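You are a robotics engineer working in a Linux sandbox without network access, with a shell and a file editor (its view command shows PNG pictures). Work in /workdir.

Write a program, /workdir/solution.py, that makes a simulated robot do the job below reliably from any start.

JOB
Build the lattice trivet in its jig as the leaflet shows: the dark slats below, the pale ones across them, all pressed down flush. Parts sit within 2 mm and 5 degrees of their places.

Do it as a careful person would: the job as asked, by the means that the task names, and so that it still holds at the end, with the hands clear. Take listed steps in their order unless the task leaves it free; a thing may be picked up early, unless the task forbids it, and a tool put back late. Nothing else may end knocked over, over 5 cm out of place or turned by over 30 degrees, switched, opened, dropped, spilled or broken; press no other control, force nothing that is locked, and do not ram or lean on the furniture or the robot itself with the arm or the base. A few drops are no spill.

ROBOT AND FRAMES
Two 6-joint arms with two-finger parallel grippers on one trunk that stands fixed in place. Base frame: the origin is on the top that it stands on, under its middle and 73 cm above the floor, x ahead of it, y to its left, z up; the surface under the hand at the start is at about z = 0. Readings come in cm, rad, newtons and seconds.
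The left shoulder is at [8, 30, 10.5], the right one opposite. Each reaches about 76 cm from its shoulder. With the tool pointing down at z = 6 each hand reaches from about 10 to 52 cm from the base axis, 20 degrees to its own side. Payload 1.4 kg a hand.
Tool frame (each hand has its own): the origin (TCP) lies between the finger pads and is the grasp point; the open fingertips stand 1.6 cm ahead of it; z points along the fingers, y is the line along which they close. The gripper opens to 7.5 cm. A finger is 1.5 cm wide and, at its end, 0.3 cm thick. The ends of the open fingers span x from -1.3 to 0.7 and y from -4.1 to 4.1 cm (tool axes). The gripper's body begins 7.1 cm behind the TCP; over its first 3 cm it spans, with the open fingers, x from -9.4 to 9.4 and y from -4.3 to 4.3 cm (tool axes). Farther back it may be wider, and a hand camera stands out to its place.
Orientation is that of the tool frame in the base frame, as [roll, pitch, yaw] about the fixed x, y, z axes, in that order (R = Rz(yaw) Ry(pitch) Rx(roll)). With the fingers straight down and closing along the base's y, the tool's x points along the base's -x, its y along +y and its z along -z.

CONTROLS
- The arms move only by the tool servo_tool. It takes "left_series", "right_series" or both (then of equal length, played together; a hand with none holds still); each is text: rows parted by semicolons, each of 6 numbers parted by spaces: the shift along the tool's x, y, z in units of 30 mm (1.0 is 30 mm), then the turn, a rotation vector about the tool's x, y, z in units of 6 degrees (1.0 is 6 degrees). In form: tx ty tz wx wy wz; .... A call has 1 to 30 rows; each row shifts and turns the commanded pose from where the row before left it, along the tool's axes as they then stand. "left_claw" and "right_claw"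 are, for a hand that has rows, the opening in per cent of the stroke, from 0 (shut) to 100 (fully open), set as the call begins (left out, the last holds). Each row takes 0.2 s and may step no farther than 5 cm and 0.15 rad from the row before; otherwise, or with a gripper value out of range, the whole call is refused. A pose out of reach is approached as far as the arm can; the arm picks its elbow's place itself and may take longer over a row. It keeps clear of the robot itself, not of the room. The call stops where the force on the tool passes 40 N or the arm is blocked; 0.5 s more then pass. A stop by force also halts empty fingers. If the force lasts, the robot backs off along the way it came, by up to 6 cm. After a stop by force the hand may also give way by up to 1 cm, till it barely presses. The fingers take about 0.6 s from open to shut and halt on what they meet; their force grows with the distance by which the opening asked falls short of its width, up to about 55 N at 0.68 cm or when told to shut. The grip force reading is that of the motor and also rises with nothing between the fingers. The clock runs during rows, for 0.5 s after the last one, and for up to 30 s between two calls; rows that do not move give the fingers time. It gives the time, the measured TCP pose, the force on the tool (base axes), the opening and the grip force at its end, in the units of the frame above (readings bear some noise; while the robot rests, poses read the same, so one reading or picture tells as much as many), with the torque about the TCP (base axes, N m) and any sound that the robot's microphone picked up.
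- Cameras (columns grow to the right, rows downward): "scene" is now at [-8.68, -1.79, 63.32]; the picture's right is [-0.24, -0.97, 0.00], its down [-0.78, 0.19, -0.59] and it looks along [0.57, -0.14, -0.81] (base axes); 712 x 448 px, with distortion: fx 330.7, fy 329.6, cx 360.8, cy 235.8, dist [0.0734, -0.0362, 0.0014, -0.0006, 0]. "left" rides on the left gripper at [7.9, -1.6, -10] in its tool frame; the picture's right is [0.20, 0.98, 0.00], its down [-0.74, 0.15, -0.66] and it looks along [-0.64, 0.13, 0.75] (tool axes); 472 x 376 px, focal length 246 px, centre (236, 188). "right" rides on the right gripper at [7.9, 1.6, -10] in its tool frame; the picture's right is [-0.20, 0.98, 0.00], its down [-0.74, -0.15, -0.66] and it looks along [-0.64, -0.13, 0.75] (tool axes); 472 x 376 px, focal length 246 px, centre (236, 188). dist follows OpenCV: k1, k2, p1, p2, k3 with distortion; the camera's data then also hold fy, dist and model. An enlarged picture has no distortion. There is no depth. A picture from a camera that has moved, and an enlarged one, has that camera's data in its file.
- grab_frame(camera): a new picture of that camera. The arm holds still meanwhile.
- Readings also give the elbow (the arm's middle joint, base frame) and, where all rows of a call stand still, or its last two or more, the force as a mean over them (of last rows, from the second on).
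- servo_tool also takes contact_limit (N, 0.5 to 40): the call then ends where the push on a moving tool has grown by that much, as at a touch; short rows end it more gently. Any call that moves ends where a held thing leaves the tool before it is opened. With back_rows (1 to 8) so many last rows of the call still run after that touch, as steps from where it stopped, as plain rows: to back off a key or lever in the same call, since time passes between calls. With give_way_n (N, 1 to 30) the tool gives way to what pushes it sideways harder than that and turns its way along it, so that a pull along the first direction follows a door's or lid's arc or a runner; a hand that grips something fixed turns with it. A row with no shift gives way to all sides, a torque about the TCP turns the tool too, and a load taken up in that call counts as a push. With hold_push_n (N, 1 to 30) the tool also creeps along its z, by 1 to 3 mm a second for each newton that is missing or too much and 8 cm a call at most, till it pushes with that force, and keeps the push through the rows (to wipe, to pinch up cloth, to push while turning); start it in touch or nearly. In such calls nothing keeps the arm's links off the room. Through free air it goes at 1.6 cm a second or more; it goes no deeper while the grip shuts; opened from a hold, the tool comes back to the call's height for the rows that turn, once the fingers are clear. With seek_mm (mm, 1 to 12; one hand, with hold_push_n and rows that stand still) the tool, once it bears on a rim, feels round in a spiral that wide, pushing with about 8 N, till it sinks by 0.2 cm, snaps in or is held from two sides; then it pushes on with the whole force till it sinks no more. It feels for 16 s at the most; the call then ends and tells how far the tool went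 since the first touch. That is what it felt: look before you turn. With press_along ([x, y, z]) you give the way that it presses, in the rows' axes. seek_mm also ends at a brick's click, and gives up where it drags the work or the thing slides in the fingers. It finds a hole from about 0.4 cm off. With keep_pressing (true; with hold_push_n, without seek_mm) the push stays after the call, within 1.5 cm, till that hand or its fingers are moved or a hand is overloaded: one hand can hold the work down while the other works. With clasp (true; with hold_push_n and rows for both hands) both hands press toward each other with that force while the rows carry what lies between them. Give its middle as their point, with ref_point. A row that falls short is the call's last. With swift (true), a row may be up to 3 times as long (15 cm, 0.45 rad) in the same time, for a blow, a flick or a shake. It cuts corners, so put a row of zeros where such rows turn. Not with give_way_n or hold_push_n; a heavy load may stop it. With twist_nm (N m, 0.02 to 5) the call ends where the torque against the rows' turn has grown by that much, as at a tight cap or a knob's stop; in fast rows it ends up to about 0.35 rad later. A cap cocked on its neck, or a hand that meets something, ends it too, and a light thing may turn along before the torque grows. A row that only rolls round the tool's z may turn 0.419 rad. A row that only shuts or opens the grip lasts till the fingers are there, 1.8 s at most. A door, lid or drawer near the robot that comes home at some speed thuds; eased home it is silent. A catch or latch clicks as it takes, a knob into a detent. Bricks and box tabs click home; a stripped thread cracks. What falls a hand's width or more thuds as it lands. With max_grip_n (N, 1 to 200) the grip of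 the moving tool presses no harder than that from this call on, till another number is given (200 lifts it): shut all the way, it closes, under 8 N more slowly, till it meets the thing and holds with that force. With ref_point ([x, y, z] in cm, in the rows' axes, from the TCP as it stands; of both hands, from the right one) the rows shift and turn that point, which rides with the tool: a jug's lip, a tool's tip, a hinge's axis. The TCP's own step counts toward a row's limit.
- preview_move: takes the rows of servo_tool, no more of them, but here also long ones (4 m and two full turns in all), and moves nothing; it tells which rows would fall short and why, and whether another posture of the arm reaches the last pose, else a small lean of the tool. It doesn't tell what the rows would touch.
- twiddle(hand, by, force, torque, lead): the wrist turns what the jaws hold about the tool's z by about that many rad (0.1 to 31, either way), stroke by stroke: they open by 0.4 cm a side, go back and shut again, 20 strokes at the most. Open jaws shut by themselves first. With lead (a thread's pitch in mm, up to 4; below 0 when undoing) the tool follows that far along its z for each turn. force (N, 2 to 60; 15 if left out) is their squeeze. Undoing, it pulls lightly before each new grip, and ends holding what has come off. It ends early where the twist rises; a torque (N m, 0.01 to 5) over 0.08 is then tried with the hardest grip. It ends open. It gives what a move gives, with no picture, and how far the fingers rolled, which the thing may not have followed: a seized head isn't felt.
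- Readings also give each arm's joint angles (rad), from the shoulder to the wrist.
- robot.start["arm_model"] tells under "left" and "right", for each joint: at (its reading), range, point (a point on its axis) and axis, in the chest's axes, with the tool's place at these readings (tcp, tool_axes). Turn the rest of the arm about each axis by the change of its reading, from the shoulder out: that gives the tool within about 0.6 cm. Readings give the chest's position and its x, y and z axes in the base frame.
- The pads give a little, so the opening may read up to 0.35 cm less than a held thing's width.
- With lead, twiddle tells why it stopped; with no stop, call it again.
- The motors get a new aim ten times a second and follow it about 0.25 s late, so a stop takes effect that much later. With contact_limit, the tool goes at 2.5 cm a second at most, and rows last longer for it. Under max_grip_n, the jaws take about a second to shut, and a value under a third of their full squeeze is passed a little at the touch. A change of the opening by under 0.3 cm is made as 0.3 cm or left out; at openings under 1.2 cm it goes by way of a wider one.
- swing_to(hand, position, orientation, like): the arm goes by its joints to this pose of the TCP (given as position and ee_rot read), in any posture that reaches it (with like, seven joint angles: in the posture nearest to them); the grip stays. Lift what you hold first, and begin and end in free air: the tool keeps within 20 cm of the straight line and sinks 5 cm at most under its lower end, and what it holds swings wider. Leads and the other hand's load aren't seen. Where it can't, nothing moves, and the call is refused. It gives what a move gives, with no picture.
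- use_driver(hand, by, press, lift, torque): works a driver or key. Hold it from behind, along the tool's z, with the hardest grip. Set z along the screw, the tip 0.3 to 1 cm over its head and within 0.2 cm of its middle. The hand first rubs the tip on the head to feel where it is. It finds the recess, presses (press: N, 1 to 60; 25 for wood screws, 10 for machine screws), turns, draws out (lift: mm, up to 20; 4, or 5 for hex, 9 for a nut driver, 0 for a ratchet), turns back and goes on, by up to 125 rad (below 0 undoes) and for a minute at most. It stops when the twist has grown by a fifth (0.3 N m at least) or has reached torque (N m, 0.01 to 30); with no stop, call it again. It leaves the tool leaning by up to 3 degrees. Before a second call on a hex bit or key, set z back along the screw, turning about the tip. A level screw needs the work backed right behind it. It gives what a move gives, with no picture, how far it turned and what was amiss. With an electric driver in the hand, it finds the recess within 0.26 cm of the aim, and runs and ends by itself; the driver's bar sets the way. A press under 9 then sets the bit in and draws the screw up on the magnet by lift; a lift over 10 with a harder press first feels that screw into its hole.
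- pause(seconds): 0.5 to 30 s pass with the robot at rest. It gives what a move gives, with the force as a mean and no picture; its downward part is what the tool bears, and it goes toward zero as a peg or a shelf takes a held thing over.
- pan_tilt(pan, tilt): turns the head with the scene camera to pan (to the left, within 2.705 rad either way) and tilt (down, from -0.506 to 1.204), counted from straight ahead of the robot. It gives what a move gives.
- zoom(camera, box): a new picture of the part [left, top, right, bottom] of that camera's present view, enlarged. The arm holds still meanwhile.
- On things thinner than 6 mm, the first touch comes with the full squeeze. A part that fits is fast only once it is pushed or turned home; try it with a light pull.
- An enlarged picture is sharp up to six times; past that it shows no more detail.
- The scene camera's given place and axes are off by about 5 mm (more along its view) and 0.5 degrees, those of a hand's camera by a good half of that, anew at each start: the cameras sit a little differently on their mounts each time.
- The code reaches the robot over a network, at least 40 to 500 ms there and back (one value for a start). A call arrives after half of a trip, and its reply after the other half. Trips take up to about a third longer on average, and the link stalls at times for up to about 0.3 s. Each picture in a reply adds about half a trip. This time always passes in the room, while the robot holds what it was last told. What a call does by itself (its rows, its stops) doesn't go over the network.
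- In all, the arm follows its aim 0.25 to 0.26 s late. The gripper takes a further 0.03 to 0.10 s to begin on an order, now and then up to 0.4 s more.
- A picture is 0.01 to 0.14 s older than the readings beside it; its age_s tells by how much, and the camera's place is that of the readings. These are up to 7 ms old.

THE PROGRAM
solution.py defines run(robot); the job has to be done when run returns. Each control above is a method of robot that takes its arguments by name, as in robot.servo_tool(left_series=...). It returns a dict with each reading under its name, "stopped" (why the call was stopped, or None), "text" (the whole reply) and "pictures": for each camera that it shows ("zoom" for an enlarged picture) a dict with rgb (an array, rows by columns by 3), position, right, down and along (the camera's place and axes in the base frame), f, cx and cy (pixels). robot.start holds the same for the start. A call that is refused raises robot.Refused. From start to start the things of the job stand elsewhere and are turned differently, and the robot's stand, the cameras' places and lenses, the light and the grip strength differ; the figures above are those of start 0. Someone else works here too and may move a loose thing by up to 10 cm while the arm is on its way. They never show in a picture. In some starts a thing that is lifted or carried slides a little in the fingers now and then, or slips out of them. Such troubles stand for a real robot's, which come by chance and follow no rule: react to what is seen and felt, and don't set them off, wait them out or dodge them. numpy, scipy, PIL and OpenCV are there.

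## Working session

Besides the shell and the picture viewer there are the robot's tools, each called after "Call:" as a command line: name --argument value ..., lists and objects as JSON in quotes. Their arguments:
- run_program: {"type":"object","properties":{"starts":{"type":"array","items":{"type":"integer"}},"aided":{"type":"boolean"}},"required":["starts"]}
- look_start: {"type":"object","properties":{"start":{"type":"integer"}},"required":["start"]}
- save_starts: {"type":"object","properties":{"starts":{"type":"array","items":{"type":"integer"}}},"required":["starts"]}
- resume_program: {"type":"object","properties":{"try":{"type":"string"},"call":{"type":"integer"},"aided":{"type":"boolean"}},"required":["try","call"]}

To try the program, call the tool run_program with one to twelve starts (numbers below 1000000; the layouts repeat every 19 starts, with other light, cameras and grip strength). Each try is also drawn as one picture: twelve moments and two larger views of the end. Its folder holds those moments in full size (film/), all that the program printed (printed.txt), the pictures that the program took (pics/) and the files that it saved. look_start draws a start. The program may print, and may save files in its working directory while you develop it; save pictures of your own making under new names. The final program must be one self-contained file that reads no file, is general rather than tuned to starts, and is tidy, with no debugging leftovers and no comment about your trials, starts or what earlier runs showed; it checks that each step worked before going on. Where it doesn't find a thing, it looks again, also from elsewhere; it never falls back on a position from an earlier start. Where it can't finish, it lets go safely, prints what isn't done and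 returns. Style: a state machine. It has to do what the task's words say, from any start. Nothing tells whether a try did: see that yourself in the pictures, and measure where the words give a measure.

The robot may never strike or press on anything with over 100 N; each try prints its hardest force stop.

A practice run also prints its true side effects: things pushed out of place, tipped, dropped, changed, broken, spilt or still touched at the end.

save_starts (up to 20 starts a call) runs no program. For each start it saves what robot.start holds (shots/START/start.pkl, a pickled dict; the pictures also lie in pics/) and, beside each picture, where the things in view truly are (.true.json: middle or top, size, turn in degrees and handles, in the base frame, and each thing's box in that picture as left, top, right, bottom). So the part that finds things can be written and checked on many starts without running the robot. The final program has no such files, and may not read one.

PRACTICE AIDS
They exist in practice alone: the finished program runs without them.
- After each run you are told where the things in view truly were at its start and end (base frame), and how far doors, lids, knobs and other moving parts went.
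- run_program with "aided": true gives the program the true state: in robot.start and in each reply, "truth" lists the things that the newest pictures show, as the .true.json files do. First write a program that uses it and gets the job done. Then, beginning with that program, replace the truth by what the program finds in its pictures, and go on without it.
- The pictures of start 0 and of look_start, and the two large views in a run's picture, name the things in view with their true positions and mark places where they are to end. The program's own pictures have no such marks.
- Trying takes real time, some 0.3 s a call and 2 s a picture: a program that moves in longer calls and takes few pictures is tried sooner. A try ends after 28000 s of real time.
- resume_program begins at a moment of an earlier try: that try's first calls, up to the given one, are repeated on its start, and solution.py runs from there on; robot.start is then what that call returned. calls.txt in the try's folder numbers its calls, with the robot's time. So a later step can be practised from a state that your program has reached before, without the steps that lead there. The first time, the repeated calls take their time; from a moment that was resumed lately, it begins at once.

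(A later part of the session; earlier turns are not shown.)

```bash
cd /workdir; cat src/40_arm.py src/50_plan.py
```

```text
# ------------------------------------------------------------------- the arms

LIMITS = np.array([[-2.58, -1.536, 0.035, -1.536, 0.035, -2.059], [3.02, 2.06, 3.05, 1.536, 3.107, 2.059]])
PARKED = np.array([-1.7, 0.15, 1.45, 1.4, np.pi / 2, 0])
DOWN = pose(R=np.diag([-1.0, 1, -1]))
OPEN, TIP = 7.5, 1.6
MOST_LEAD = 2 * DEG
STIFFNESS = np.array([8000, 8000, 8000, 1000, 1000, 1000])  # N cm per rad
UPPER_ARM, FOREARM, WRIST, HAND = 26.4, np.array([-6, 0, 24.5]), 7.4, np.array([4.4, 0, 16.62])

# Sections of a finger: z in the tool frame, its ends along x and its thickness.
FINGER = np.array([(1.6, -0.55, 0.62, 0.27), (1.1, -0.95, 0.64, 0.33), (0.6, -1.35, 0.65, 0.42), (0, -1.85, 0.65, 0.52),
                   (-1.15, -2.8, 0.66, 0.72), (-2.3, -3.9, 0.7, 1.2), (-4.6, -6.8, 1.0, 2.2), (-6.5, -9.4, 1.5, 2.9)])


def make_fingertips():
    """The outline of the open fingers as the hand camera sees it."""
    edges = []
    for side in (-1, 1):
        a, b, c, d, e, f = np.array([(0.55, 0, 1.6), (-0.53, 0, 1.62), (-2.57, 0, -0.93), (0.64, 0.27, 1.42),
                                     (0.66, 0.72, -1.15), (0.69, 2.15, -4.63)]) * [1, side, 1] + EY * side * OPEN / 2
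        edges += [(a, b, -side * EY, EZ, 0), (b, c, -side * EY, unit(EZ - EX), 0),
                  (d, e, EX, side * EY, 0), (e, f, EX, side * EY, 0)]
    return Shape('finger', edges, [[(-9, -4, -30), (0, 4, -20)]], spacing=0.15)


FINGERTIPS = make_fingertips()
FIXTURES = [Thing(Shape('robot', [], [[(-6, -6, 0), (6, 6, 60)], [(-3, 21, 0), (13, 39, 16)], [(-3, -39, 0), (13, -21, 16)],
                                      [(-3, 19, 0), (14, 41, 0.6)], [(-3, -41, 0), (14, -19, 0.6)]]), pose())]


def finger_points(gap, side):
    return np.array([(x, side * (gap / 2 + y), z) for z, low, high, thick in FINGER
                     for x in np.linspace(low, high, 2 + int(min(high - low, 4) / 0.9)) for y in (0, thick)])


def hand_points(gap):
    body = list(itertools.product(np.linspace(-9.4, 9.4, 7), (-4.3, 0, 4.3), (-7.1, -11.5)))
    return np.vstack([finger_points(gap, -1), finger_points(gap, 1), body])


def hand_shape(gap):
    fingers = [[(low, min(side * gap / 2, side * (gap / 2 + thick)), z), (high, max(side * gap / 2, side * (gap / 2 + thick)), front)]
               for front, (z, low, high, thick) in zip(FINGER[:, 0], FINGER[1:]) for side in (-1, 1)]
    return Shape('robot', [], fingers + [[(-9.4, -4.3, -11.5), (9.9, 4.3, -6.5)], [(-9, -4.3, -21), (0, 4.3, -11.5)]])


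def slat_points(kind):
    along = np.linspace(-kind.length / 2, kind.length / 2, int(kind.length) + 1)
    return np.array(list(itertools.product(along, (-THICK / 2, THICK / 2), (-HIGH / 2, HIGH / 2))))


def distance_from(things, points, radii=0.0):
    """How far the points (or balls) keep from the things and the table."""
    nearest = (points[:, 2] - radii).min()
    for thing in things:
        local, boxes = apply(inv(thing.pose), points), thing.shape.boxes
        rough = box_distance(local, np.array([[boxes[:, 0].min(0), boxes[:, 1].max(0)]])) - radii
        close = rough < min(nearest, 3)
        if close.any():
            nearest = min(nearest, (box_distance(local[close], boxes) - (radii + 0 * rough)[close]).min())
    return min(nearest, 3)


class Trouble(Exception):
    """A step did not work as planned."""


class Arm:
    """One arm: its readings, the model that turns them into true poses, and its moves."""

    ERROR_SPREAD = np.array([0.035] * 6 + [0.01] * 3 + [0.8, 0.8, 0.15, 0.002, 0.002] + [0.05] * 3 + [0.004] * 3)

    def __init__(self, robot, name):
        self.robot, self.name, self.side = robot, name, 1 if name == 'left' else -1
        along = unit(np.array([-0.643, 0.134 * self.side, 0.754]))
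        right = unit(np.cross(EZ, along)) * -1
        self.fingertip_mount = pose([7.89, -1.655 * self.side, -9.885], np.c_[right, np.cross(along, right), along])
        self.load = self.reference = None
        self.forget_calibration()
        self.take(robot.start)
        self.aim = self.joints

    # Kinematics as the motors see them.

    def links(self, q):
        """The elbow, the two wrist joints and the tool's pose."""
        R = rot('z', -self.side * q[0])
        elbow = [6, 30 * self.side, 10.5] + R @ (2 * EX + rot('y', q[1]) @ EZ * UPPER_ARM)
        pitch = elbow + R @ rot('y', q[1] + q[2]) @ FOREARM
        R = R @ rot('y', q[1] + q[2] + q[3])
        wrist = pitch + R @ EZ * WRIST
        R = R @ rot('x', self.side * (np.pi / 2 - q[4])) @ rot('z', -self.side * q[5])
        return elbow, pitch, wrist, pose(wrist + R @ HAND, R)

    def nominal(self, q):
        return self.links(q)[-1]

    def solve(self, T):
        w = T[:3, 3] - T[:3, :3] @ HAND - [6, 30 * self.side, 10.5]
        azimuth = np.arctan2(w[1], w[0])
        R = rot('z', -azimuth) @ T[:3, :3]
        pitch = np.arctan2(R[0, 2], R[2, 2]) % (2 * np.pi)
        out, up = np.hypot(*w[:2]) - 2 - WRIST * np.sin(pitch), w[2] - WRIST * np.cos(pitch)
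        forearm = np.linalg.norm(FOREARM)
        cosine = (out ** 2 + up ** 2 - UPPER_ARM ** 2 - forearm ** 2) / (2 * UPPER_ARM * forearm)
        bend = np.arccos(np.clip(cosine, -1, 1))
        shoulder = np.arctan2(out, up) - np.arctan2(forearm * np.sin(bend), UPPER_ARM + forearm * np.cos(bend))
        elbow = bend - np.arctan2(FOREARM[0], FOREARM[2])
        return np.array([-self.side * azimuth, shoulder, elbow, pitch - shoulder - elbow,
                         np.pi / 2 + self.side * np.arcsin(R[1, 2]), -self.side * np.arctan2(R[1, 0], R[1, 1])])

    # The true pose: joint offsets, sag, the base's place and the camera's mount are estimated.

    def bends(self, q, errors):
        fore = np.sin(q[1] + q[2] - 0.24)
        return errors[:6] + np.r_[0, errors[6:9] * [np.sin(q[1]) + 0.7 * fore, fore, np.sin(q[1:4].sum())], 0, 0]

    def tool_at(self, q, errors=None):
        errors = self.errors if errors is None else errors
        return from_vector(np.r_[errors[9:14], 0]) @ self.nominal(q + self.bends(q, errors))

    def mount(self, errors=None):
        return from_vector((self.errors if errors is None else errors)[14:]) @ self.fingertip_mount

    def joints_for(self, T):
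        q = self.solve(inv(from_vector(np.r_[self.errors[9:14], 0])) @ T)
        return q - self.bends(q - self.bends(q, self.errors), self.errors)

    def margins(self, q):
        """How far the posture keeps from the ends of the joints' travel and from a stretched elbow."""
        return np.concatenate([q - LIMITS[0], LIMITS[1] - q, [(q[2] - 0.5) / 3, (2.7 - q[2]) / 3]])

    def margin(self, q):
        return self.margins(q).min()

    @property
    def tool(self):
        return self.tool_at(self.joints)

    @property
    def quarter(self):
        """The attitude that the slat in the hand has when the tool points down."""
        return quarter_turns(-self.load.pose[2, :3])

    def forget_calibration(self):
        self.errors, self.sightings, self.calibrated = np.zeros(len(self.ERROR_SPREAD)), [], False

    def calibrate(self, camera):
        """Refits the model to all true camera poses seen so far, the present one included."""
        self.sightings.append((self.joints, camera))

        def misfit(errors):
            gaps = [to_vector(inv(self.tool_at(q, errors)) @ seen @ inv(self.mount(errors))) for q, seen in self.sightings]
            return np.r_[np.ravel(gaps / np.array([0.06, 0.06, 0.06, 0.003, 0.003, 0.005])), errors / self.ERROR_SPREAD]

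        self.errors = least_squares(misfit, self.errors, x_scale=self.ERROR_SPREAD).x

    # The hand camera.

    def look(self):
        """A picture from the hand camera, with the hand itself left out of all fits."""
        picture = self.robot.grab_frame(camera=self.name)['pictures'][self.name]
        if not self.sightings:
            view = View(picture, self.fingertip_mount)
            guesses = view.search(FINGERTIPS, [pose()], view.across_view(1.4, 0.08))
            fit = best_fit(view.refine(FINGERTIPS, T, [0.4] * 3 + [0.004] * 3, prior=pose()) for T in guesses)
            if fit.quality > 0.5:
                self.fingertip_mount = inv(fit.pose) @ self.fingertip_mount
        view = View(picture, self.tool @ self.mount())
        for side in (-1, 1):
            points = finger_points(self.gap, side)
            for part in (points[:, 2] > -1.2, points[:, 2] < -1.1):
                view.hide(apply(self.tool, points[part]))
        view.hidden[285:] = 1
        return view

    # Keeping clear.

    def clearance(self, q, things, gap, load=None):
        """How far the arm, with the fingers so far open and a slat in them, keeps from the things."""
        T = self.tool_at(q)
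        elbow, pitch, wrist, _ = self.links(q)
        balls = np.vstack([np.linspace(elbow, pitch, 5), wrist, apply(T, [-4.4, 0, -13])])
        points = hand_points(gap)
        if load:
            points = np.vstack([points, apply(load.pose, slat_points(load.shape))])
        things = things + FIXTURES
        return min(distance_from(things, apply(T, points)), distance_from(things, balls, 4.5))

    def as_things(self, q, gap):
        """The arm in this posture as something that the other arm has to keep clear of."""
        elbow, pitch, wrist, _ = self.links(q)
        balls = np.vstack([np.linspace(elbow, pitch, 5), wrist])
        return [Thing(hand_shape(gap), self.tool_at(q)), Thing(Shape('robot', [], [(b - 4, b + 4) for b in balls]), pose())]

    def raised(self, q, height):
        """The posture that much higher; the tool leans outward and draws back where the arm needs it."""
        T = pose(EZ * height) @ self.tool_at(q)
        out = rot('z', -self.side * q[0])
        lean = back = 0
        for _ in range(60):
            R = out @ rot('y', -lean) @ out.T @ T[:3, :3]
            higher = self.joints_for(pose(T[:3, 3] - back * out[:, 0], R))
            if higher[3] > LIMITS[1, 3] - 0.03:
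                lean += 1.5 * DEG
            elif higher[2] < min(q[2], 0.6) - 0.05:
                back += 0.2
            else:
                break
        return higher

    def between(self, a, b, pace=1.0):
        """Postures along the straight way through joint space, about a row apart."""
        d = to_vector(inv(self.nominal(a)) @ self.nominal(b))
        count = max(np.linalg.norm(d[:3]) / 2.8, np.linalg.norm(d[3:]) / 0.1, abs(b - a).max() / 0.08) / pace
        return list(np.linspace(a, b, int(count) + 2)[1:])

    def is_free(self, path, things, gap, need):
        return all(self.margin(q) > -0.015 and self.clearance(q, things, gap, self.load) > need for q in path)

    def exits(self, q, things, gap):
        """Free ways from a posture into the open: upward, or back along the tool, and on to the folded arm."""
        need = min(self.clearance(q, things, gap, self.load) - 0.3, 1.0)
        heights = np.arange(1.5, 17, 1.5)
        ways = [[q]]
        for chain in ((self.raised(q, h) for h in heights),
                      (self.joints_for(self.tool_at(q) @ pose(-EZ * h)) for h in heights)):
            chain = list(itertools.takewhile(lambda p: self.is_free([p], things, gap, need), chain))
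            ways += [[q] + chain[:n] for n in sorted({2, 3, 5, 7, len(chain)}) if 0 < n <= len(chain)]
        for way in ways[::-1]:
            fold = self.between(way[-1], np.r_[q[0], PARKED[1:5], q[5]])
            if self.is_free(fold, things, gap, need):
                return ways + [way + fold]
        return ways

    def route(self, goal, things, gap):
        """A free way to the goal: straight if it can be, else out, across and in."""
        pairs = list(itertools.product(self.exits(self.aim, things, gap), self.exits(goal, things, gap)))
        pairs.sort(key=lambda pair: len(pair[0]) + len(pair[1]))
        for need in (2.4, 1.0, 0.4):
            for out, back in pairs:
                across = self.between(out[-1], back[-1])
                if self.is_free([out[-1]] + across[::-1], things, gap, need):
                    return out[1:] + across + back[-2::-1]
        raise Trouble('no free way for the %s arm' % self.name)

    # Moving.

    def take(self, reply):
        read = lambda key: reply['%s_%s' % (self.name, key)]
        self.joints = self.solve(pose(read('position'), Rotation.from_euler('xyz', read('ee_rot')).as_matrix()))
        self.gap, self.angles = read('finger_gap'), list(read('joint angles'))
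        self.force = np.array(read('wrist_force'))  #D

    def send(self, path, gap=None, **options):
        """One call that runs through the postures, one a row. Returns why it was stopped, if it was."""
        poses = [self.nominal(q) for q in [self.aim] + path]
        rows = [to_vector(inv(a) @ b) / np.repeat([3, 6 * DEG], 3) for a, b in zip(poses, poses[1:])]
        options[self.name + '_series'] = '; '.join(' '.join('%.5f' % v for v in row) for row in rows)
        if gap is not None:
            options[self.name + '_claw'] = float(np.clip(gap / OPEN * 100, 0, 100))
        reply = self.robot.servo_tool(**options)
        self.take(reply)
        stopped = reply['stopped'] or next((key for key in reply if 'out of reach' in key), None)
        self.aim = path[-1]
        if stopped:
            self.reset_aim()
        return stopped

    def reset_aim(self):
        """After a stop the commanded pose is not known: this commands the pose in which the arm stands."""
        self.aim, T = self.joints, self.nominal(self.joints)
        with contextlib.suppress(self.robot.Refused):
            self.take(self.robot.swing_to(hand=self.name, position=T[:3, 3].tolist(), like=self.angles,
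                                          orientation=Rotation.from_matrix(T[:3, :3]).as_euler('xyz').tolist()))

    def follow(self, path, gap=None, rest=1):
        """Runs through the postures and rests for some rows. Raises Trouble if the arm was stopped on the way."""
        steps = [self.aim]
        for q in path:
            steps += self.between(steps[-1], np.clip(q, LIMITS[0] + 0.004, LIMITS[1] - 0.004), pace=1.15)
        steps = steps[1:] + steps[-1:] * rest
        for first in range(0, len(steps), 30):
            stopped = self.send(steps[first:first + 30], gap)
            if stopped:
                raise Trouble('the %s arm was stopped (%s)' % (self.name, stopped))

    def set_gap(self, gap):
        self.follow([], gap, rest=4)

    def travel(self, goal, things, gap=None):
        self.follow(self.route(goal, things, self.gap if gap is None else gap), gap, rest=2)

    def slide_to(self, T, gap=None, step=0.8):
        """Moves the tool along a straight line, keeping the lead that the command has over the readings."""
        lead = np.clip(self.aim - self.joints, -MOST_LEAD / 2, MOST_LEAD / 2)
        start = self.tool
        d = to_vector(inv(start) @ T)
        count = int(max(np.linalg.norm(d[:3]), np.linalg.norm(d[3:]) * 20) / step) + 1
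        self.follow([self.joints_for(start @ from_vector(d * k / count)) + lead for k in range(1, count + 1)], gap, rest=2)

    def settle(self, T, points, tolerance, rounds=4):
        """Corrects for friction till these points of the tool stand over their places at T; tells if they do."""
        goal = self.joints_for(T)
        for left in range(rounds, -1, -1):
            miss = apply(self.tool, points) - apply(T, points)
            if np.linalg.norm(miss * [1, 1, 0.25], axis=1).max() < tolerance:
                return True
            if left:
                self.follow([goal + np.clip(self.aim - self.joints, -MOST_LEAD, MOST_LEAD)])
        return False

    def lead_for(self, q, force):
        """By how much the command has to lead the soft joints, for the fingertips to push with this force."""
        tips = np.array([apply(self.nominal(q + step), EZ * TIP) for step in np.eye(7, 6, -1) * 1e-3])
        return (tips[1:] - tips[0]) / 1e-3 @ force / STIFFNESS

    def press(self, force):
        """Presses straight down where the hand stands; a command that merely lies deeper would also push sideways."""
        self.follow([self.joints + self.lead_for(self.joints, -EZ * force)], rest=2)
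# ------------------------------------------------------------------ planning

Pick = namedtuple('Pick', 'cost arm slat grip opening')
Push = namedtuple('Push', 'arm slat touch shift')
Handover = namedtuple('Handover', 'place grip')
LEANS = np.array([-20, -12, -5, 3, 10, 17, 24, 31]) * DEG
LEAST_IN_VIEW = 2.5
RELEASE, RECEIVE, STAND_OFF, RUN_UP = 2.8, 3.6, 5.5, 1.0


def quarter_turns(up):
    """By how many quarter turns a slat is rolled from the way it sits in the trivet, given 'up' in its axes."""
    return int(np.round(np.arctan2(up[1], up[2]) / (np.pi / 2))) % 4


def attitude(T):
    return quarter_turns(T[2, :3])


def width(quarter):
    return HIGH if quarter % 2 else THICK


def grip_pose(quarter, along, way, lean, depth):
    """The tool's pose in the slat's frame, for a grip from above on a slat in this attitude."""
    off_centre = depth * (np.tan(39 * DEG - lean) - np.tan(lean)) / 2
    tip = [along - way * off_centre, 0, width(quarter + 1) / 2 - depth + 0.55 * abs(np.sin(lean))]
    return turn('x', -quarter * np.pi / 2) @ pose(tip) @ turn('z', np.pi * (way < 0)) @ turn('y', -lean) @ DOWN @ pose(-EZ * TIP)


def length_in_view(kind, grip):
    """How far the slat stands out of the fingers on the side of the hand camera."""
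    return kind.length / 2 - np.sign(grip[0, 0]) * (grip[0, 3] + grip[0, 2] * TIP)


def grips(kind, quarter, depths=None):
    """Grips on the teeth of a slat, the best first, with their costs; the hand camera should see the slat's end."""
    depths = depths or ((0.9, 0.7) if quarter % 2 else (1.2, 1.0, 0.8))
    found = []
    for along, way, lean, depth in itertools.product(kind.boxes[1:, :, 0].mean(1), (1, -1), LEANS, depths):
        grip = grip_pose(quarter, along, way, lean, depth)
        in_view = length_in_view(kind, grip)
        cost = 0.12 * abs(along) + 1.5 * abs(lean) + 4 * max(lean - 0.2, 0) + 2 * (depths[0] - depth)
        found.append((cost + 4 * (in_view < LEAST_IN_VIEW) + 1.5 * (kind.look == 'pale' and in_view > 6.5), grip))
    return sorted(found, key=lambda f: f[0])


def stance_cost(arm, T, things, gap, least=0.15):
    """How awkward it is for the arm to come straight down to this pose; infinite if it cannot."""
    q = arm.joints_for(T)
    margin = arm.margin(q)
    if margin < 0.2 * least or arm.margin(arm.joints_for(pose(EZ * 3) @ T)) < 0.2 * least:
        return np.inf
    clear = arm.clearance(q, things, gap)
    if clear < least:
        return np.inf
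    reach = np.hypot(T[0, 3] - 6, T[1, 3] - 30 * arm.side)
    return 10 * max(0.15 - margin, 0) + 4 * max(0.5 - clear, 0) + 0.6 * abs(q[4] - np.pi / 2) + 0.03 * reach


def pick_ups(arm, slat, things):
    """The ways in which the arm can take hold of the slat where it lies."""
    quarter = attitude(slat.pose)
    for cost, grip in grips(slat.shape, quarter):
        for play in (1.5, 0.8):
            stance = stance_cost(arm, slat.pose @ grip, things, width(quarter) + play)
            if stance < np.inf:
                yield Pick(cost + stance + 1.5 - play, arm, slat, grip, width(quarter) + play)
                break


def best_seat(arm, grip, slots, jig, things, least=0.15):
    """The cost, slot and pose in the jig's frame with which the arm sets a slat best that it holds by this grip."""
    seats = [(stance_cost(arm, jig @ place @ grip, things, RELEASE, least), slot, place)
             for slot in slots if length_in_view(slot.kind, grip) > LEAST_IN_VIEW
             for place in (slot.pose, slot.pose @ HALF_TURN)]
    return min(seats, key=lambda seat: seat[0], default=(np.inf, None, None))


def seating_grips(arm, slots, jig, things):
    """The grips with which the arm can set a slat into one of the slots, the best first."""
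    costs = [(cost + best_seat(arm, grip, slots, jig, things)[0], grip) for cost, grip in grips(slots[0].kind, 0, (1.2,))]
    return sorted((c for c in costs if c[0] < np.inf), key=lambda c: c[0])


def cheapest(options, further_cost):
    """The option whose own cost (its first item) and further cost are least together, or None."""
    best, least = None, np.inf
    for option in sorted(options, key=lambda o: o[0]):
        if option[0] >= least:
            break
        total = option[0] + further_cost(option)
        if total < least:
            best, least = option, total
    return best


def free_places(kind, quarter, things):
    """Poses in which a slat can be put down on level ground with room around it."""
    x, y = np.meshgrid(np.arange(-10, 70, 0.5), np.arange(-60, 60, 0.5), indexing='ij')
    ground = ground_under(np.c_[x.ravel(), y.ravel(), 0 * x.ravel()], things + FIXTURES).reshape(x.shape)
    footprint = grid(EX, kind.length / 2 + 1.5, EY, 2.6, 0.65)
    for cx, cy, yaw in itertools.product(range(15, 46, 3), range(-33, 34, 3), np.arange(0, 360, 20) * DEG):
        T = pose([cx, cy, 0], rot('z', yaw))
        i, j = ((apply(T, footprint)[:, :2] + [10, 60]) * 2).round().astype(int).T
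        low, high = ground[i, j].min(), ground[i, j].max()
        if high - low < 0.1 and high < BOARD_TOP + 0.1:
            yield pose(EZ * (low + width(quarter + 1) / 2)) @ T @ turn('x', quarter * np.pi / 2)


def plan_lay(arm, things, next_grips=()):
    """Where the arm puts its slat down, so that one of the next grips (cost, arm, grip), if any, can take it up."""
    grip, quarter = inv(arm.load.pose), arm.quarter
    places = [(stance_cost(arm, T @ grip, things, width(quarter) + 1.5, 0.1), T)
              for T in free_places(arm.load.shape, quarter, things)]

    def taking_up(place):
        return min((cost + stance_cost(taker, place[1] @ way @ other, things, RELEASE, 0.35)
                    for cost, taker, other in next_grips for way in (pose(), HALF_TURN)), default=0)

    best = cheapest(places, taking_up)


def plan_handover(giver, held, taker, options, things, random):
    """Where the giver holds out its slat (held is its pose in the hand), and by which of the grips it is taken."""
    grip, gap = inv(held.pose), width(quarter_turns(-held.pose[2, :3]))
    corners = np.array(list(itertools.product((-9.4, 9.9), (-4.3, 4.3), (-7, -11.5))))

    def hands_fit(other):
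        lift, hands = pose(EZ * 50), ((grip, gap + 1.6), (other, RECEIVE))
        return all(distance_from([Thing(hand_shape(a_gap), lift @ a)], apply(lift @ b, hand_points(b_gap))) > 0.9
                   for (a, a_gap), (b, b_gap) in (hands, hands[::-1]))

    def stances(place, other):
        return [(arm, place @ T @ pose(-EZ * back)) for arm, T in ((giver, grip), (taker, other)) for back in (0, STAND_OFF + 1)]

    def strain(place, other):
        parts = [(abs(place[:3, 3] - [31, 0, 12]) - [8, 10, 1]) * [0.005, 0.005, 0.012]]
        for arm, T in stances(place, other):
            parts += [0.25 - arm.margins(arm.solve(T)), (10 - apply(T, corners)[:, 2]) * 0.05]
        return np.maximum(np.concatenate(parts), 0)

    def is_free(place, other):
        in_the_way = giver.as_things(giver.joints_for(place @ grip), gap)
        postures = [(arm, arm.joints_for(T)) for arm, T in stances(place, other)]
        return (all(arm.margin(q) > 0.07 and arm.clearance(q, things, OPEN) > 2.9 for arm, q in postures)
                and giver.clearance(postures[0][1], things, gap, held) > 2.9
                and all(taker.clearance(q, in_the_way, opening) > 0.8 for (_, q), opening in zip(postures[2:], (RECEIVE, OPEN))))

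    found = []
    for cost, other in itertools.islice((o for o in options if hands_fit(o[1])), 12):
        if found and cost > min(f[0] for f in found) - 0.5:
            break
        starts = [pose([32, 0, 17], R) for R in Rotation.random(120, random_state=random).as_matrix()]
        for start in sorted(starts, key=lambda place: np.linalg.norm(strain(place, other)))[:3]:
            best = least_squares(lambda d: strain(start @ from_vector(d), other), np.zeros(6),
                                 x_scale=[20, 20, 20, 1, 1, 1], max_nfev=25)
            place = start @ from_vector(best.x)
            if is_free(place, other):
                found.append((cost + 5 * np.linalg.norm(best.fun), Handover(place, other)))
    return min(found, key=lambda f: f[0], default=(0, None))[1]


def push_touches(arms, slat, way, length, things):
    """The tool poses, with costs and arms, from which shut fingertips can push a slat so far along the way."""
    points = apply(slat.pose, slat_points(slat.shape))
    tip = slat.pose[:3, 3] + way[:, 0] * (((points - slat.pose[:3, 3]) @ way[:, 0]).min() - RUN_UP)
    ground = ground_under(tip + np.linspace(-0.5, RUN_UP - 0.3, 5)[:, None] * way[:, 0], things).max()
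    if ground > points[:, 2].max() - 0.25:
        return
    tip[2] = max(points[:, 2].min() + 0.45, ground - 0.2)
    clear_of_ground = pose(EZ * max(ground + 0.6 - tip[2], 0))
    for arm, side, lean, tilt in itertools.product(arms, (90, -90), LEANS[1::2], np.array([-15, 0, 15]) * DEG):
        T = pose(tip, way @ rot('y', tilt) @ rot('z', side * DEG) @ rot('y', -lean)) @ DOWN @ pose(-EZ * TIP)
        cost = max(stance_cost(arm, pose(way[:, 0] * k * (length + RUN_UP)) @ clear_of_ground @ T, things, 0.2) for k in (0, 0.5, 1))
        yield cost + 1.5 * np.hypot(lean, tilt), arm, T


def plan_push(arms, slat, things):
    """How a slat can be pushed, by its side or its end, to where there is room to grip it."""
    points = apply(slat.pose, slat_points(slat.shape)) + EZ * 0.3
    room = min(distance_from(things, points), 0.2) - 0.15
    for length, angle in itertools.product((2.5, 4, 6, 9, 13, 18), np.array([90, 270, 180, 0]) * DEG):
        way = rot('z', heading(slat.pose) + angle)
        shift = way[:, 0] * length
        moved = Thing(slat.shape, pose(shift) @ slat.pose)
        if (all(distance_from(things, points + k * shift) > room for k in np.linspace(0, 1, 9))
                and any(next(pick_ups(arm, moved, things), None) for arm in arms)):
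            best = cheapest(push_touches(arms, slat, way, length, things), lambda touch: 0)
            if best:
                return Push(best[1], slat, inv(slat.pose) @ best[2], shift)
    return None


def search_postures(arm, things):
    """Postures from which the hand camera looks over the table on its side."""
    for azimuth, out in itertools.product(np.arange(-60, 91, 30) * DEG, (20, 34)):
        R = rot('z', -arm.side * azimuth)
        q = arm.joints_for(pose([6, 30 * arm.side, 14] + out * R[:, 0], R @ rot('y', -10 * DEG)) @ DOWN)
        if arm.margin(q) > 0.02 and arm.clearance(q, things, OPEN) >= 3:
            yield q


def calibration_postures(arm, jig, things, count=5):
    """Postures that look at the jig and differ from one another as much as they can."""
    out = jig[:2, 3] - [6, 30 * arm.side]
    postures = []
    for lean, tilt, spin, back in itertools.product((0, 15, 30, 40), (-20, 0, 20), (-90, -45, 0, 45, 90), (11, 14)):
        T = (pose(jig[:3, 3], rot('z', np.arctan2(out[1], out[0])) @ rot('y', -lean * DEG) @ rot('x', tilt * DEG))
             @ turn('z', spin * DEG) @ DOWN @ pose([-2, 0, -back]))
        q = arm.joints_for(T)
        if arm.margin(q) > 0.05 and apply(T, hand_points(OPEN))[:, 2].min() > 9 and arm.clearance(q, things, OPEN) >= 3:
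            postures.append((q, T[2, 2] + abs(spin) / 200))
    if not postures:
        raise Trouble('the jig is out of reach of the %s arm' % arm.name)
    chosen = [min(postures, key=lambda p: p[1])[0]]
    while len(chosen) < count:
        chosen.append(max((q for q, _ in postures), key=lambda q: min(
            np.linalg.norm((q - c) * [2, 2, 1, 1, 1, 0.4]) for c in chosen)))
    return chosen[:1] + sorted(chosen[1:], key=lambda q: q[5])
```

```bash
cd /workdir; cat src/60_job.py src/90_rec.py
```

```text
# --------------------------------------------------------- the state machine

PATIENCE, MOST_STEPS = 25, 400
# Where one attempt after another aims a slat: along it toward the hand camera, and across it.
SEATING_AIMS = ((0.06, 0), (0.18, 0), (-0.12, 0), (0.06, 0.13), (0.06, -0.13), (0.35, 0), (-0.3, 0))
PATIENCE = 7  #D


class Job:
    """Each state is a method that does one step, checks it and returns the next state."""

    def __init__(self, robot):
        self.robot, self.head = robot, Head(robot)
        self.arms = [Arm(robot, 'left'), Arm(robot, 'right')]
        self.random = np.random.default_rng(0)
        self.jig, self.furniture, self.loose, self.seated = None, [], [], []
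        self.arm = self.plan = None
        self.surveyed = False
        self.setbacks = self.failures = self.failures_at_grasp = 0

    def run(self):
        state = self.unfold
        for _ in range(MOST_STEPS):
            if state is None or self.setbacks >= PATIENCE:
                break
            dbg(self, '>', state.__name__)  #D
            try:
                state = state()
            except (Trouble, self.robot.Refused) as trouble:
                self.note_setback(trouble)
                state = self.recover
        if state is not None:
            self.give_up()
        missing = [slot.kind.name for slot in SLOTS if slot not in self.seated]
        print('Not done, still to be set: ' + ', '.join(missing) if missing else 'The trivet is built.')

    def note_setback(self, what):
        print('Setback: %s.' % what)
        dbg(self, 'TROUBLE', what)  #D
        self.setbacks += 1
        self.failures += 1

    # What is known.

    def things(self, but=None):
        return without(assembly(self.seated, self.jig) + self.furniture + self.loose, but)

    def next_slots(self):
        """The empty slots of the leaflet's earliest unfinished step."""
        empty = [slot for slot in SLOTS if slot not in self.seated]
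        return [slot for slot in empty if slot.step == empty[0].step]

    def unseen(self):
        """The kinds of the slats that are neither seated, nor in a hand, nor known to lie somewhere."""
        kinds = [slot.kind for slot in SLOTS if slot not in self.seated]
        for slat in self.loose + [arm.load for arm in self.arms if arm.load]:
            if slat.shape in kinds:
                kinds.remove(slat.shape)
        return kinds

    def is_astray(self, slat):
        """Whether a slat lies on the jig or on another slat."""
        below = [Thing(JIG, self.jig)] + [s for s in without(self.loose, slat) if s.pose[2, 3] < slat.pose[2, 3] - 0.3]
        line = apply(slat.pose, np.linspace(-0.48, 0.48, 40)[:, None] * slat.shape.length * EX)
        return (ground_under(line, below) > 0).any()

    def other(self, arm):
        return without(self.arms, arm)[0]

    def jitter(self):
        """A random cost that grows with each failure in a row, so that another way gets its turn."""
        return self.random.uniform(0, min(self.failures, 4) * 0.7)

    # Small steps shared by the states.

    def park(self, arm):
        if abs(arm.aim - PARKED).max() > 0.1:
            other = self.other(arm)
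            things = (self.things() if self.jig is not None else []) + other.as_things(other.joints, other.gap)
            if other.load:
                things.append(Thing(other.load.shape, other.tool @ other.load.pose))
            arm.travel(PARKED, things)

    def take_turn(self, arm):
        self.park(self.other(arm))
        self.arm, self.surveyed = arm, False
        return arm

    def grasp(self, arm, slat):
        """Shuts the fingers on a slat that lies between them."""
        held = inv(arm.tool) @ slat.pose
        quarter = quarter_turns(-held[2, :3])
        arm.set_gap(0)
        dbg(self, 'gap', arm.gap, 'held', held[:3, 3])  #D
        if not -0.4 < arm.gap - width(quarter) < 0.15:
            raise Trouble('the fingers did not close on the %s as they should' % slat.shape.name)
        along = unit(held[:3, 0] * [1, 0, 1])
        across = EY * np.sign(held[1, 1 + quarter % 2])
        R = np.c_[along, np.cross(across, along), across] if quarter % 2 else np.c_[along, across, np.cross(along, across)]
        arm.load = Thing(slat.shape, pose(held[:3, 3] * [1, 0, 1], R))
        self.failures_at_grasp = self.failures

    def regard_load(self, arm):
        """Looks how the slat sits in the hand; returns the view and the slat's pose."""
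        view, kind = arm.look(), arm.load.shape
        expected = Thing(kind, arm.tool @ arm.load.pose)
        if length_in_view(kind, inv(arm.load.pose)) < LEAST_IN_VIEW:
            return view, expected
        fit = fit_held(view, expected, arm.tool)
        dbg(self, 'held q %.2f/%d' % (fit.quality, fit.count), vd(arm.tool @ arm.load.pose, fit.pose), view=view, things=[Thing(kind, fit.pose)])  #D
        if fit.quality < GOOD_HELD:
            raise Trouble('the %s is not seen in the %s hand' % (kind.name, arm.name))
        arm.load = Thing(kind, inv(arm.tool) @ fit.pose)
        return view, Thing(kind, fit.pose)

    def regard_jig(self, view, guess, slat, reach):
        """The jig's pose as this hand's camera sees it."""
        fit = fit_jig(view, guess, reach, seated=self.seated, others=[slat] + self.loose,
                      spread=(0.5, 0.5, 0.3, 0.01, 0.01, 0.03), keep=1)
        if reach > 1:
            fit = best_of_aliases(view, fit, self.seated, [slat] + self.loose)
        dbg(self, 'jig q %.2f/%d' % (fit.quality, fit.count), fit.pose is not None and vd(self.jig, fit.pose), view=view, things=fit.pose is not None and assembly(self.seated, fit.pose) + [slat])  #D
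        if fit.quality < GOOD_JIG or np.linalg.norm(fit.pose[:3, 3] - guess[:3, 3]) > reach + 0.4:
            raise Trouble('the jig is not where it was')
        return fit.pose

    def let_go(self, arm, gap):
        """Opens the fingers without pressing, and lifts the hand off."""
        arm.follow([arm.joints], gap, rest=3)
        arm.load = None
        arm.slide_to(pose(EZ * 2.5) @ arm.tool)

    # The states.

    def unfold(self):
        for arm in self.arms:
            arm.follow([arm.raised(arm.aim, 5), PARKED])
        return self.survey

    def survey(self):
        """With both arms out of the way, finds everything anew with the head camera."""
        for arm in self.arms:
            self.park(arm)
        for pan in np.roll(Head.PANS, -(self.failures // 3)):
            view = self.head.look(float(pan))
            fit = find_jig(view, self.seated, self.jig)
            if fit.quality > GOOD_JIG:
                break
        else:
            raise Trouble('the jig is not to be seen')
        dbg(self, 'survey jig q %.2f' % fit.quality, self.jig is not None and vd(self.jig, fit.pose))  #D
        last, self.jig = self.jig, self.head.level(view, fit.pose, self.jig)
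        for arm in self.arms:
            arm.calibrated |= self.jig is last and len(arm.sightings) >= 4
        self.furniture, self.loose = find_boards(view, self.jig) + find_leaflet(view, self.jig), []
        self.inspect(view)
        self.loose += find_slats(view, self.unseen(), jig_colour(view, self.jig), self.things())
        dbg(self, 'survey', len(self.furniture), len(self.seated), [(s.shape.name, s.pose[:3, 3], attitude(s.pose)) for s in self.loose], view=view, things=self.things())  #D
        self.surveyed = True
        return self.calibrate

    def inspect(self, view):
        """Checks the slots of the upper layer; slats that do not sit flush in them count as loose."""
        upper = [slot for slot in self.seated if slot.kind.look == self.seated[-1].kind.look]
        for slot in upper + self.next_slots():
            was_seated, self.seated = slot in self.seated, without(self.seated, slot)
            fit = fit_slot(view, slot, self.jig, assembly(self.seated, self.jig))
            dbg(self, 'inspect', SLOTS.index(slot), was_seated, 'q %.2f' % fit.quality, fit.pose is not None and end_offsets(slot.kind, fit.pose, self.jig @ slot.pose).ravel())  #D
            if fit.quality > GOOD_SLAT and has_slat_colour(view, slot.kind, fit.pose, jig_colour(view, self.jig)):
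                if is_seated(fit, slot, self.jig):
                    self.seated = sorted(self.seated + [slot], key=SLOTS.index)
                elif slot.kind in self.unseen():
                    self.loose.append(Thing(slot.kind, fit.pose))
            if was_seated and slot not in self.seated:
                self.note_setback('a %s does not sit in its place' % slot.kind.name)

    def calibrate(self):
        """Each hand looks at the jig from several sides, to learn where its readings put it wrong.

        The result counts once the next survey has shown that the jig stood still meanwhile.
        """
        arms = [arm for arm in self.arms if not arm.calibrated]
        for arm in arms:
            self.take_turn(arm).forget_calibration()
            for q in calibration_postures(arm, self.jig, self.things()):
                arm.travel(q, self.things(), OPEN)
                view = arm.look()
                reach, turns = (2.5, (-2, 0, 2)) if arm.sightings else (5, (-6, -3, 0, 3, 6))
                fit = fit_jig(view, self.jig, reach, np.array(turns) * DEG, self.seated, self.loose)
                if not arm.sightings:
                    fit = best_of_aliases(view, fit, self.seated, self.loose)
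                dbg(self, 'calib q %.2f' % fit.quality, fit.pose is not None and vd(view.camera, self.jig @ inv(fit.pose) @ view.camera), fit.pose is not None and vd(self.jig, fit.pose))  #D
                if fit.quality < GOOD_JIG:
                    continue
                if np.linalg.norm(fit.pose[:3, 3] - self.jig[:3, 3]) > reach:
                    arm.forget_calibration()
                    break
                arm.reference = jig_colour(view, fit.pose)
                arm.calibrate(self.jig @ inv(fit.pose) @ view.camera)
            if len(arm.sightings) < 4:
                arm.forget_calibration()
                raise Trouble('the %s hand does not see the jig where it was' % arm.name)
        return self.survey if arms else self.choose

    def choose(self):
        """Decides which slat is taken next, by which hand and how."""
        for arm in self.arms:
            if arm.load:
                self.take_turn(arm)
                return self.deliver
        slots = self.next_slots()
        if not self.surveyed and (not slots or slots[0].step == 3):
            return self.survey
        if not slots:
            return None
        astray = sorted(filter(self.is_astray, self.loose), key=lambda slat: slat.pose[2, 3])
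        slats = astray[-1:] or [slat for slat in self.loose if slat.shape is slots[0].kind]
        if not slats:
            return self.search if self.surveyed else self.survey
        picks = self.picks(slats)
        upright = [pick for pick in picks if attitude(pick.slat.pose) == 0]
        fixed = assembly(self.seated, self.jig) + self.furniture
        self.plan = (cheapest(upright, lambda pick: best_seat(
            pick.arm, pick.grip, [s for s in slots if s.kind is pick.slat.shape], self.jig, fixed)[0])
            or cheapest(upright, lambda pick: 0) or self.pick_for_handover(picks) or cheapest(picks, lambda pick: 0))
        if self.plan:
            dbg(self, 'plan', self.plan.arm.name, self.plan.slat.shape.name, 'att', attitude(self.plan.slat.pose), 'cost %.1f' % self.plan.cost, 'grip', self.plan.grip[:3, 3], self.plan.grip[:3, 2], self.plan.opening)  #D
            return self.pick
        self.plan = slats
        return self.make_room

    def make_room(self):
        """No hand can grip these slats as they lie: plans to take a neighbour away, or to push one into the open."""
        slats = self.plan
        points = np.vstack([apply(slat.pose, slat_points(slat.shape)) for slat in slats])
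        neighbours = [slat for slat in self.loose if box_distance(apply(inv(slat.pose), points), slat.shape.boxes).min() < 1.5]
        self.plan = cheapest(self.picks(neighbours), lambda pick: 0)
        if self.plan:
            return self.pick
        for slat in slats:
            self.plan = plan_push(self.arms, slat, self.things(slat))
            if self.plan:
                return self.push
        raise Trouble('no hand can get at the %s' % slats[0].shape.name)

    def picks(self, slats):
        return [pick._replace(cost=pick.cost + self.jitter())
                for slat in slats for arm in self.arms for pick in pick_ups(arm, slat, self.things(slat))]

    def receiving_grips(self, taker, kind):
        slots = [slot for slot in self.next_slots() if slot.kind is kind]
        direct = slots and seating_grips(taker, slots, self.jig, assembly(self.seated, self.jig) + self.furniture)
        return direct + [(cost + 6, grip) for cost, grip in grips(kind, 0, (1.2,))]

    def pick_for_handover(self, picks):
        """The best of the picks that leaves the other hand room to take the slat over."""
        options = {}
        for pick in sorted(picks, key=lambda p: p.cost + 0.5 * abs(abs(p.grip[0, 3]) - 5))[:12]:
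            taker, kind = self.other(pick.arm), pick.slat.shape
            if taker not in options:
                options[taker] = self.receiving_grips(taker, kind)
            if plan_handover(pick.arm, Thing(kind, inv(pick.grip)), taker, options[taker], self.things(), self.random):
                return pick
        return None

    def search(self):
        """Looks with the hand cameras for a slat that the head camera does not show."""
        kind = self.next_slots()[0].kind
        for arm in self.arms:
            for q in search_postures(self.take_turn(arm), self.things()):
                arm.travel(q, self.things(), OPEN)
                self.loose += find_slats(arm.look(), self.unseen(), arm.reference, self.things())
                if any(slat.shape is kind for slat in self.loose):
                    return self.choose
        self.setbacks += 5
        raise Trouble('a %s is nowhere to be seen' % kind.name)

    def regard_lying(self, arm, slat, expected, tolerance):
        """The pose of a lying slat as this hand's camera sees it."""
        view = arm.look()
        fit = fit_lying(view, Thing(slat.shape, expected), self.things(slat))
        dbg(self, 'lying q %.2f/%d' % (fit.quality, fit.count), fit.pose is not None and vd(expected, fit.pose), view=view, things=[Thing(slat.shape, fit.pose)])  #D
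        if fit.quality < GOOD_HELD or abs(end_offsets(slat.shape, fit.pose, expected)).max() > tolerance:
            raise Trouble('the %s is not where it was' % slat.shape.name)
        return fit.pose

    def reach_for(self, arm, slat, grip, opening, height):
        """Brings the hand to this height over its grip on a lying slat, and returns the slat's pose."""
        lookout = arm.raised(arm.joints_for(slat.pose @ grip), STAND_OFF)
        gap = OPEN if arm.clearance(lookout, self.things(), OPEN) > 1 else opening
        self.take_turn(arm).travel(lookout, self.things(), gap)
        seen = self.regard_lying(arm, slat, slat.pose, 1.5)
        above = pose(EZ * height) @ seen @ grip
        arm.slide_to(above, opening)
        arm.settle(above, [EZ * TIP], 0.12)
        self.regard_lying(arm, slat, seen, 0.7)
        return seen

    def pick(self):
        _, arm, slat, grip, opening = self.plan
        seen = self.reach_for(arm, slat, grip, opening, 1.8)
        goal = seen @ grip
        arm.slide_to(goal)
        if abs(arm.tool[2, 3] - goal[2, 3]) > 0.15:
            arm.settle(goal, [EZ * TIP], 0.04, rounds=1)
        dbg(self, 'at grasp', arm.tool[:3, 3] - goal[:3, 3], vd(goal, arm.tool))  #D
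        if arm.tool[2, 3] > goal[2, 3] + 0.4:
            raise Trouble('the fingers did not get down beside the %s' % slat.shape.name)
        self.grasp(arm, Thing(slat.shape, seen))
        self.loose = without(self.loose, slat)
        arm.slide_to(pose(EZ * 3) @ goal)
        self.regard_load(arm)
        return self.deliver

    def deliver(self):
        """Decides what becomes of the slat in the hand."""
        arm = self.arm
        slots = [slot for slot in self.next_slots() if slot.kind is arm.load.shape]
        if not slots or any(map(self.is_astray, self.loose)) or self.failures > self.failures_at_grasp + 1:
            return self.lay_down
        if arm.quarter:
            return self.hand_over
        cost, *self.plan = best_seat(arm, inv(arm.load.pose), slots, self.jig, self.things(), least=0.05)
        return self.seat if cost < np.inf else self.lay_down

    def hand_over(self):
        """Turns a slat upright by passing it to the other hand, which takes it from its upper side."""
        giver, taker, things = self.arm, self.other(self.arm), self.things()
        kind = giver.load.shape
        plan = plan_handover(giver, giver.load, taker, self.receiving_grips(taker, kind), things, self.random)
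        if not plan:
            self.note_setback('the %s cannot be handed over' % kind.name)
            return self.lay_down
        giver.travel(giver.joints_for(plan.place @ inv(giver.load.pose)), things)
        before = giver.load.pose
        _, slat = self.regard_load(giver)
        if abs(to_vector(inv(giver.load.pose) @ before) * [1, 1, 1, 5, 5, 5]).max() > 0.7:
            return self.hand_over
        in_the_way = giver.as_things(giver.joints, giver.gap)
        taker.travel(taker.joints_for(slat.pose @ plan.grip @ pose(-EZ * STAND_OFF)), things + in_the_way + [slat], OPEN)
        view = taker.look()
        guesses = [slat.pose] + view.search(kind, [slat.pose], view.across_view(1.8, 0.15), in_the_way, keep=5)
        fit = best_fit(view.refine(kind, T, [0.6, 0.6, 0.4, 0.02, 0.02, 0.03], in_the_way) for T in guesses)
        dbg(self, 'offered q %.2f/%d' % (fit.quality, fit.count), fit.pose is not None and vd(slat.pose, fit.pose), view=view, things=[Thing(kind, fit.pose), Thing(kind, slat.pose)][:1] + in_the_way)  #D
        if fit.quality < GOOD_HELD:
            raise Trouble('the %s hand does not see the %s held out to it' % (taker.name, kind.name))
        goal = fit.pose @ plan.grip
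        taker.slide_to(goal @ pose(-EZ * 2), RECEIVE)
        taker.slide_to(goal)
        taker.settle(goal, [EZ * TIP], 0.1, rounds=2)
        dbg(self, 'at take', vd(goal, taker.tool))  #D
        self.grasp(taker, Thing(kind, fit.pose))
        gap, giver.load, self.arm = giver.gap + 1.6, None, taker
        giver.set_gap(gap)
        giver.slide_to(giver.tool @ pose(-EZ * STAND_OFF))
        self.park(giver)
        self.regard_load(taker)
        return self.deliver

    def seat(self):
        """Lines the slat up over its slot by the hand camera and presses it down; tries again if it sticks."""
        arm, (slot, place) = self.arm, self.plan
        halts = [HIGH + 0.4] * (slot.kind.look == 'pale') + [slot.catch + 0.35]
        ends = np.outer([-0.5, 0.5], EX * slot.kind.length)

        def tool_for(height, aside=(0, 0)):
            return jig @ place @ pose([*aside, height]) @ inv(arm.load.pose)

        def line_up(T, tolerance, rounds):
            return arm.settle(T, apply(arm.load.pose, ends), tolerance, rounds)

        def look(reach):
            view, slat = self.regard_load(arm)
            seen = self.regard_jig(view, jig, slat, reach)
            dbg(self, '   ERR', end_offsets(slot.kind, slat.pose, seen @ place).ravel(), 'lead', (arm.aim - arm.joints) / DEG, 'F', arm.force)  #D
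            return seen, end_offsets(slot.kind, slat.pose, seen @ place)

        jig = self.jig
        arm.travel(arm.raised(arm.joints_for(tool_for(halts[0])), 4.5 - halts[0]), self.things())
        jig, _ = look(1.5)
        for along, across in SEATING_AIMS:
            if stance_cost(arm, self.jig @ place @ inv(arm.load.pose), self.things(), THICK, least=0.02) == np.inf:
                break
            arm.slide_to(tool_for(halts[0]))
            line_up(tool_for(halts[0]), 0.15, 1)
            jig, _ = look(0.8)
            aside = along * np.sign(arm.load.pose[0, 0]), across
            if all(line_up(tool_for(height, aside), 0.07, 8) or line_up(tool_for(height, aside), 0.12, 3) for height in halts):
                dbg(self, '   settled', end_offsets(slot.kind, arm.tool @ arm.load.pose, jig @ place).ravel())  #D
                arm.slide_to(tool_for(slot.catch - 0.55, aside), step=0.2)
                dbg(self, '   plunged', end_offsets(slot.kind, arm.tool @ arm.load.pose, jig @ place).ravel(), arm.force)  #D
                for force in (4, 9):
                    arm.press(force)
                    dbg(self, '   pressed', end_offsets(slot.kind, arm.tool @ arm.load.pose, jig @ place).ravel(), arm.force)  #D
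                jig, offsets = look(0.8)
                arm.follow([arm.joints])
                if offsets[:, 2].mean() < 0.76 * slot.catch and abs(offsets[:, :2]).max() < 0.5:
                    self.let_go(arm, RELEASE)
                    self.plan = slot, jig
                    return self.verify
            arm.slide_to(pose(EZ * (tool_for(halts[0] + 1)[2, 3] - arm.tool[2, 3])) @ arm.tool)
        self.note_setback('the %s does not go into its slot' % slot.kind.name)
        return self.lay_down

    def verify(self):
        """Looks whether the slat stayed in its place when the hand let go."""
        arm, (slot, jig) = self.arm, self.plan
        arm.follow([arm.raised(arm.aim, 3)], OPEN, rest=3)
        view = arm.look()
        jig = self.regard_jig(view, jig, Thing(slot.kind, jig @ slot.pose), 0.8)
        fit = fit_slot(view, slot, jig, assembly(self.seated, jig))
        dbg(self, 'verify', SLOTS.index(slot), 'q %.2f' % fit.quality, fit.pose is not None and end_offsets(slot.kind, fit.pose, jig @ slot.pose).ravel(), view=view, things=[Thing(slot.kind, fit.pose)])  #D
        if fit.quality < GOOD_SLAT:
            raise Trouble('the %s is not seen in its slot' % slot.kind.name)
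        if is_seated(fit, slot, jig):
            self.seated.append(slot)
            self.failures = 0
        else:
            self.note_setback('the %s does not sit flush' % slot.kind.name)
            self.loose.append(Thing(slot.kind, self.jig @ inv(jig) @ fit.pose))
        return self.choose

    def lay_down(self):
        """Puts the slat on free ground, where a hand that can seat it can take it up."""
        arm, things = self.arm, self.things()
        kind, quarter = arm.load.shape, arm.quarter
        slots = [slot for slot in self.next_slots() if slot.kind is kind]
        next_grips = [(cost + self.jitter(), taker, grip) for taker in self.arms if slots and not quarter
                      for cost, grip in seating_grips(taker, slots, self.jig, things)[:10]]
        place = plan_lay(arm, things, next_grips)
        if place is None:
            place = plan_lay(arm, things)
        if place is None:
            raise Trouble('there is no room to put the %s down' % kind.name)
        dbg(self, 'lay at', place[:3, 3], heading(place) / DEG)  #D
        arm.travel(arm.raised(arm.joints_for(place @ inv(arm.load.pose)), 3), things)
        with contextlib.suppress(Trouble):
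            self.regard_load(arm)
        arm.slide_to(pose(-EZ * 0.4) @ place @ inv(arm.load.pose), step=0.5)
        self.let_go(arm, width(quarter) + 1.5)
        self.loose.append(Thing(kind, place))
        return self.choose

    def push(self):
        """Pushes a slat that lies too close to something into the open."""
        arm, slat, touch, shift = self.plan
        dbg(self, 'push', arm.name, shift, touch[:3, 3])  #D
        start = self.reach_for(arm, slat, touch, 0, 2.2) @ touch
        arm.slide_to(start, step=0.5)
        dbg(self, 'at push', arm.tool[:3, 3] - start[:3, 3], arm.force)  #D
        arm.slide_to(pose(shift + unit(shift) * RUN_UP) @ start, step=0.4)
        dbg(self, 'pushed', arm.tool[:3, 3] - start[:3, 3], arm.force)  #D
        arm.slide_to(pose(EZ * 3 - unit(shift) * 0.5) @ arm.tool)
        self.loose = without(self.loose, slat) + [Thing(slat.shape, pose(shift) @ slat.pose)]
        self.setbacks += 1
        return self.survey

    def recover(self):
        """Feels what the hands still hold and draws them back from where they stand."""
        reply = self.robot.pause(seconds=1)
        for arm in self.arms:
            arm.take(reply)
            if arm.load and not -0.4 < arm.gap - width(arm.quarter) < 0.15:
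                arm.load = None
        for arm in sorted(self.arms, key=lambda a: bool(a.load)):
            if abs(arm.aim - PARKED).max() > 0.1:
                if not arm.load:
                    arm.follow([arm.joints], min(arm.gap + 1.2, OPEN), rest=3)
                    arm.follow([arm.joints_for(arm.tool @ pose(-EZ * back)) for back in (1, 2, 3)])
                elif arm.tool[2, 3] < 10:
                    arm.follow([arm.raised(arm.joints, height) for height in (1, 2, 3)])
        return self.survey

    def give_up(self):
        """Puts down what the hands hold and moves them clear, as far as that can be done."""
        with contextlib.suppress(Trouble, self.robot.Refused):
            self.recover()
        for arm in sorted(self.arms, key=lambda a: bool(a.load)):
            with contextlib.suppress(Trouble, self.robot.Refused):
                if arm.load:
                    self.take_turn(arm)
                    self.lay_down()
                self.park(arm)


def run(robot):
    robot = Rec(robot)  #D
    try:  #D
        Job(robot).run()  #D
    finally:  #D
        robot.save()  #D
    return  #D
    Job(robot).run()

import pickle, time
np.set_printoptions(precision=2,suppress=True,linewidth=250)
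class Rec:
    def __init__(s,robot): s.r=robot;s.log=[('start',{},robot.start)];s.Refused=robot.Refused;s.start=robot.start;s.n=0;s.notes=[];s.out=open('debug.txt','w');s.t0=time.time()
    def __getattr__(s,n):
        def f(**k):
            r=getattr(s.r,n)(**k); s.n+=1; s.log.append((n,k,r))
            if r.get('stopped') or any('reach' in x or 'sound' in x or 'hear' in x for x in r): print(s.n,'REPLY',[l for l in r['text'].split('\n') if not l.startswith(('left_','right_','chest','head'))],file=s.out)
            return r
        return f
    def save(s): pickle.dump(s.log,open('log.pkl','wb'));pickle.dump(s.notes,open('notes.pkl','wb'));s.out.close()
def vd(A,B):
    d=to_vector(inv(A)@B); d[3:]/=DEG; return d
NAMES={JIG:'JIG',BOARD:'BOARD',LEAFLET:'LEAFLET',LONG_DARK:'LONG_DARK',SHORT_DARK:'SHORT_DARK',LONG_PALE:'LONG_PALE',SHORT_PALE:'SHORT_PALE'}
def dbg(job,*a,view=None,things=None):
    R=job.robot
    if a[0]=='>': a=a+('t %.0f cpu %.0f'%(time.time()-R.t0,time.process_time()),)
    print(R.n,*[str(x).replace('array','') for x in a],file=R.out,flush=True)
    if view is not None:
        things=[t for t in things or [] if t.pose is not None]
        R.notes.append(dict(n=R.n,tag=a[0],camera=view.camera,hidden=np.packbits(view.hidden),things=[(NAMES.get(t.shape),t.pose) for t in things],jig=job.jig,seated=[SLOTS.index(s) for s in job.seated],
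            loose=[(NAMES[t.shape],t.pose) for t in job.loose],furniture=[(NAMES[t.shape],t.pose) for t in job.furniture],tools=[x.tool for x in job.arms],loads=[x.load and x.load.pose for x in job.arms]))
```

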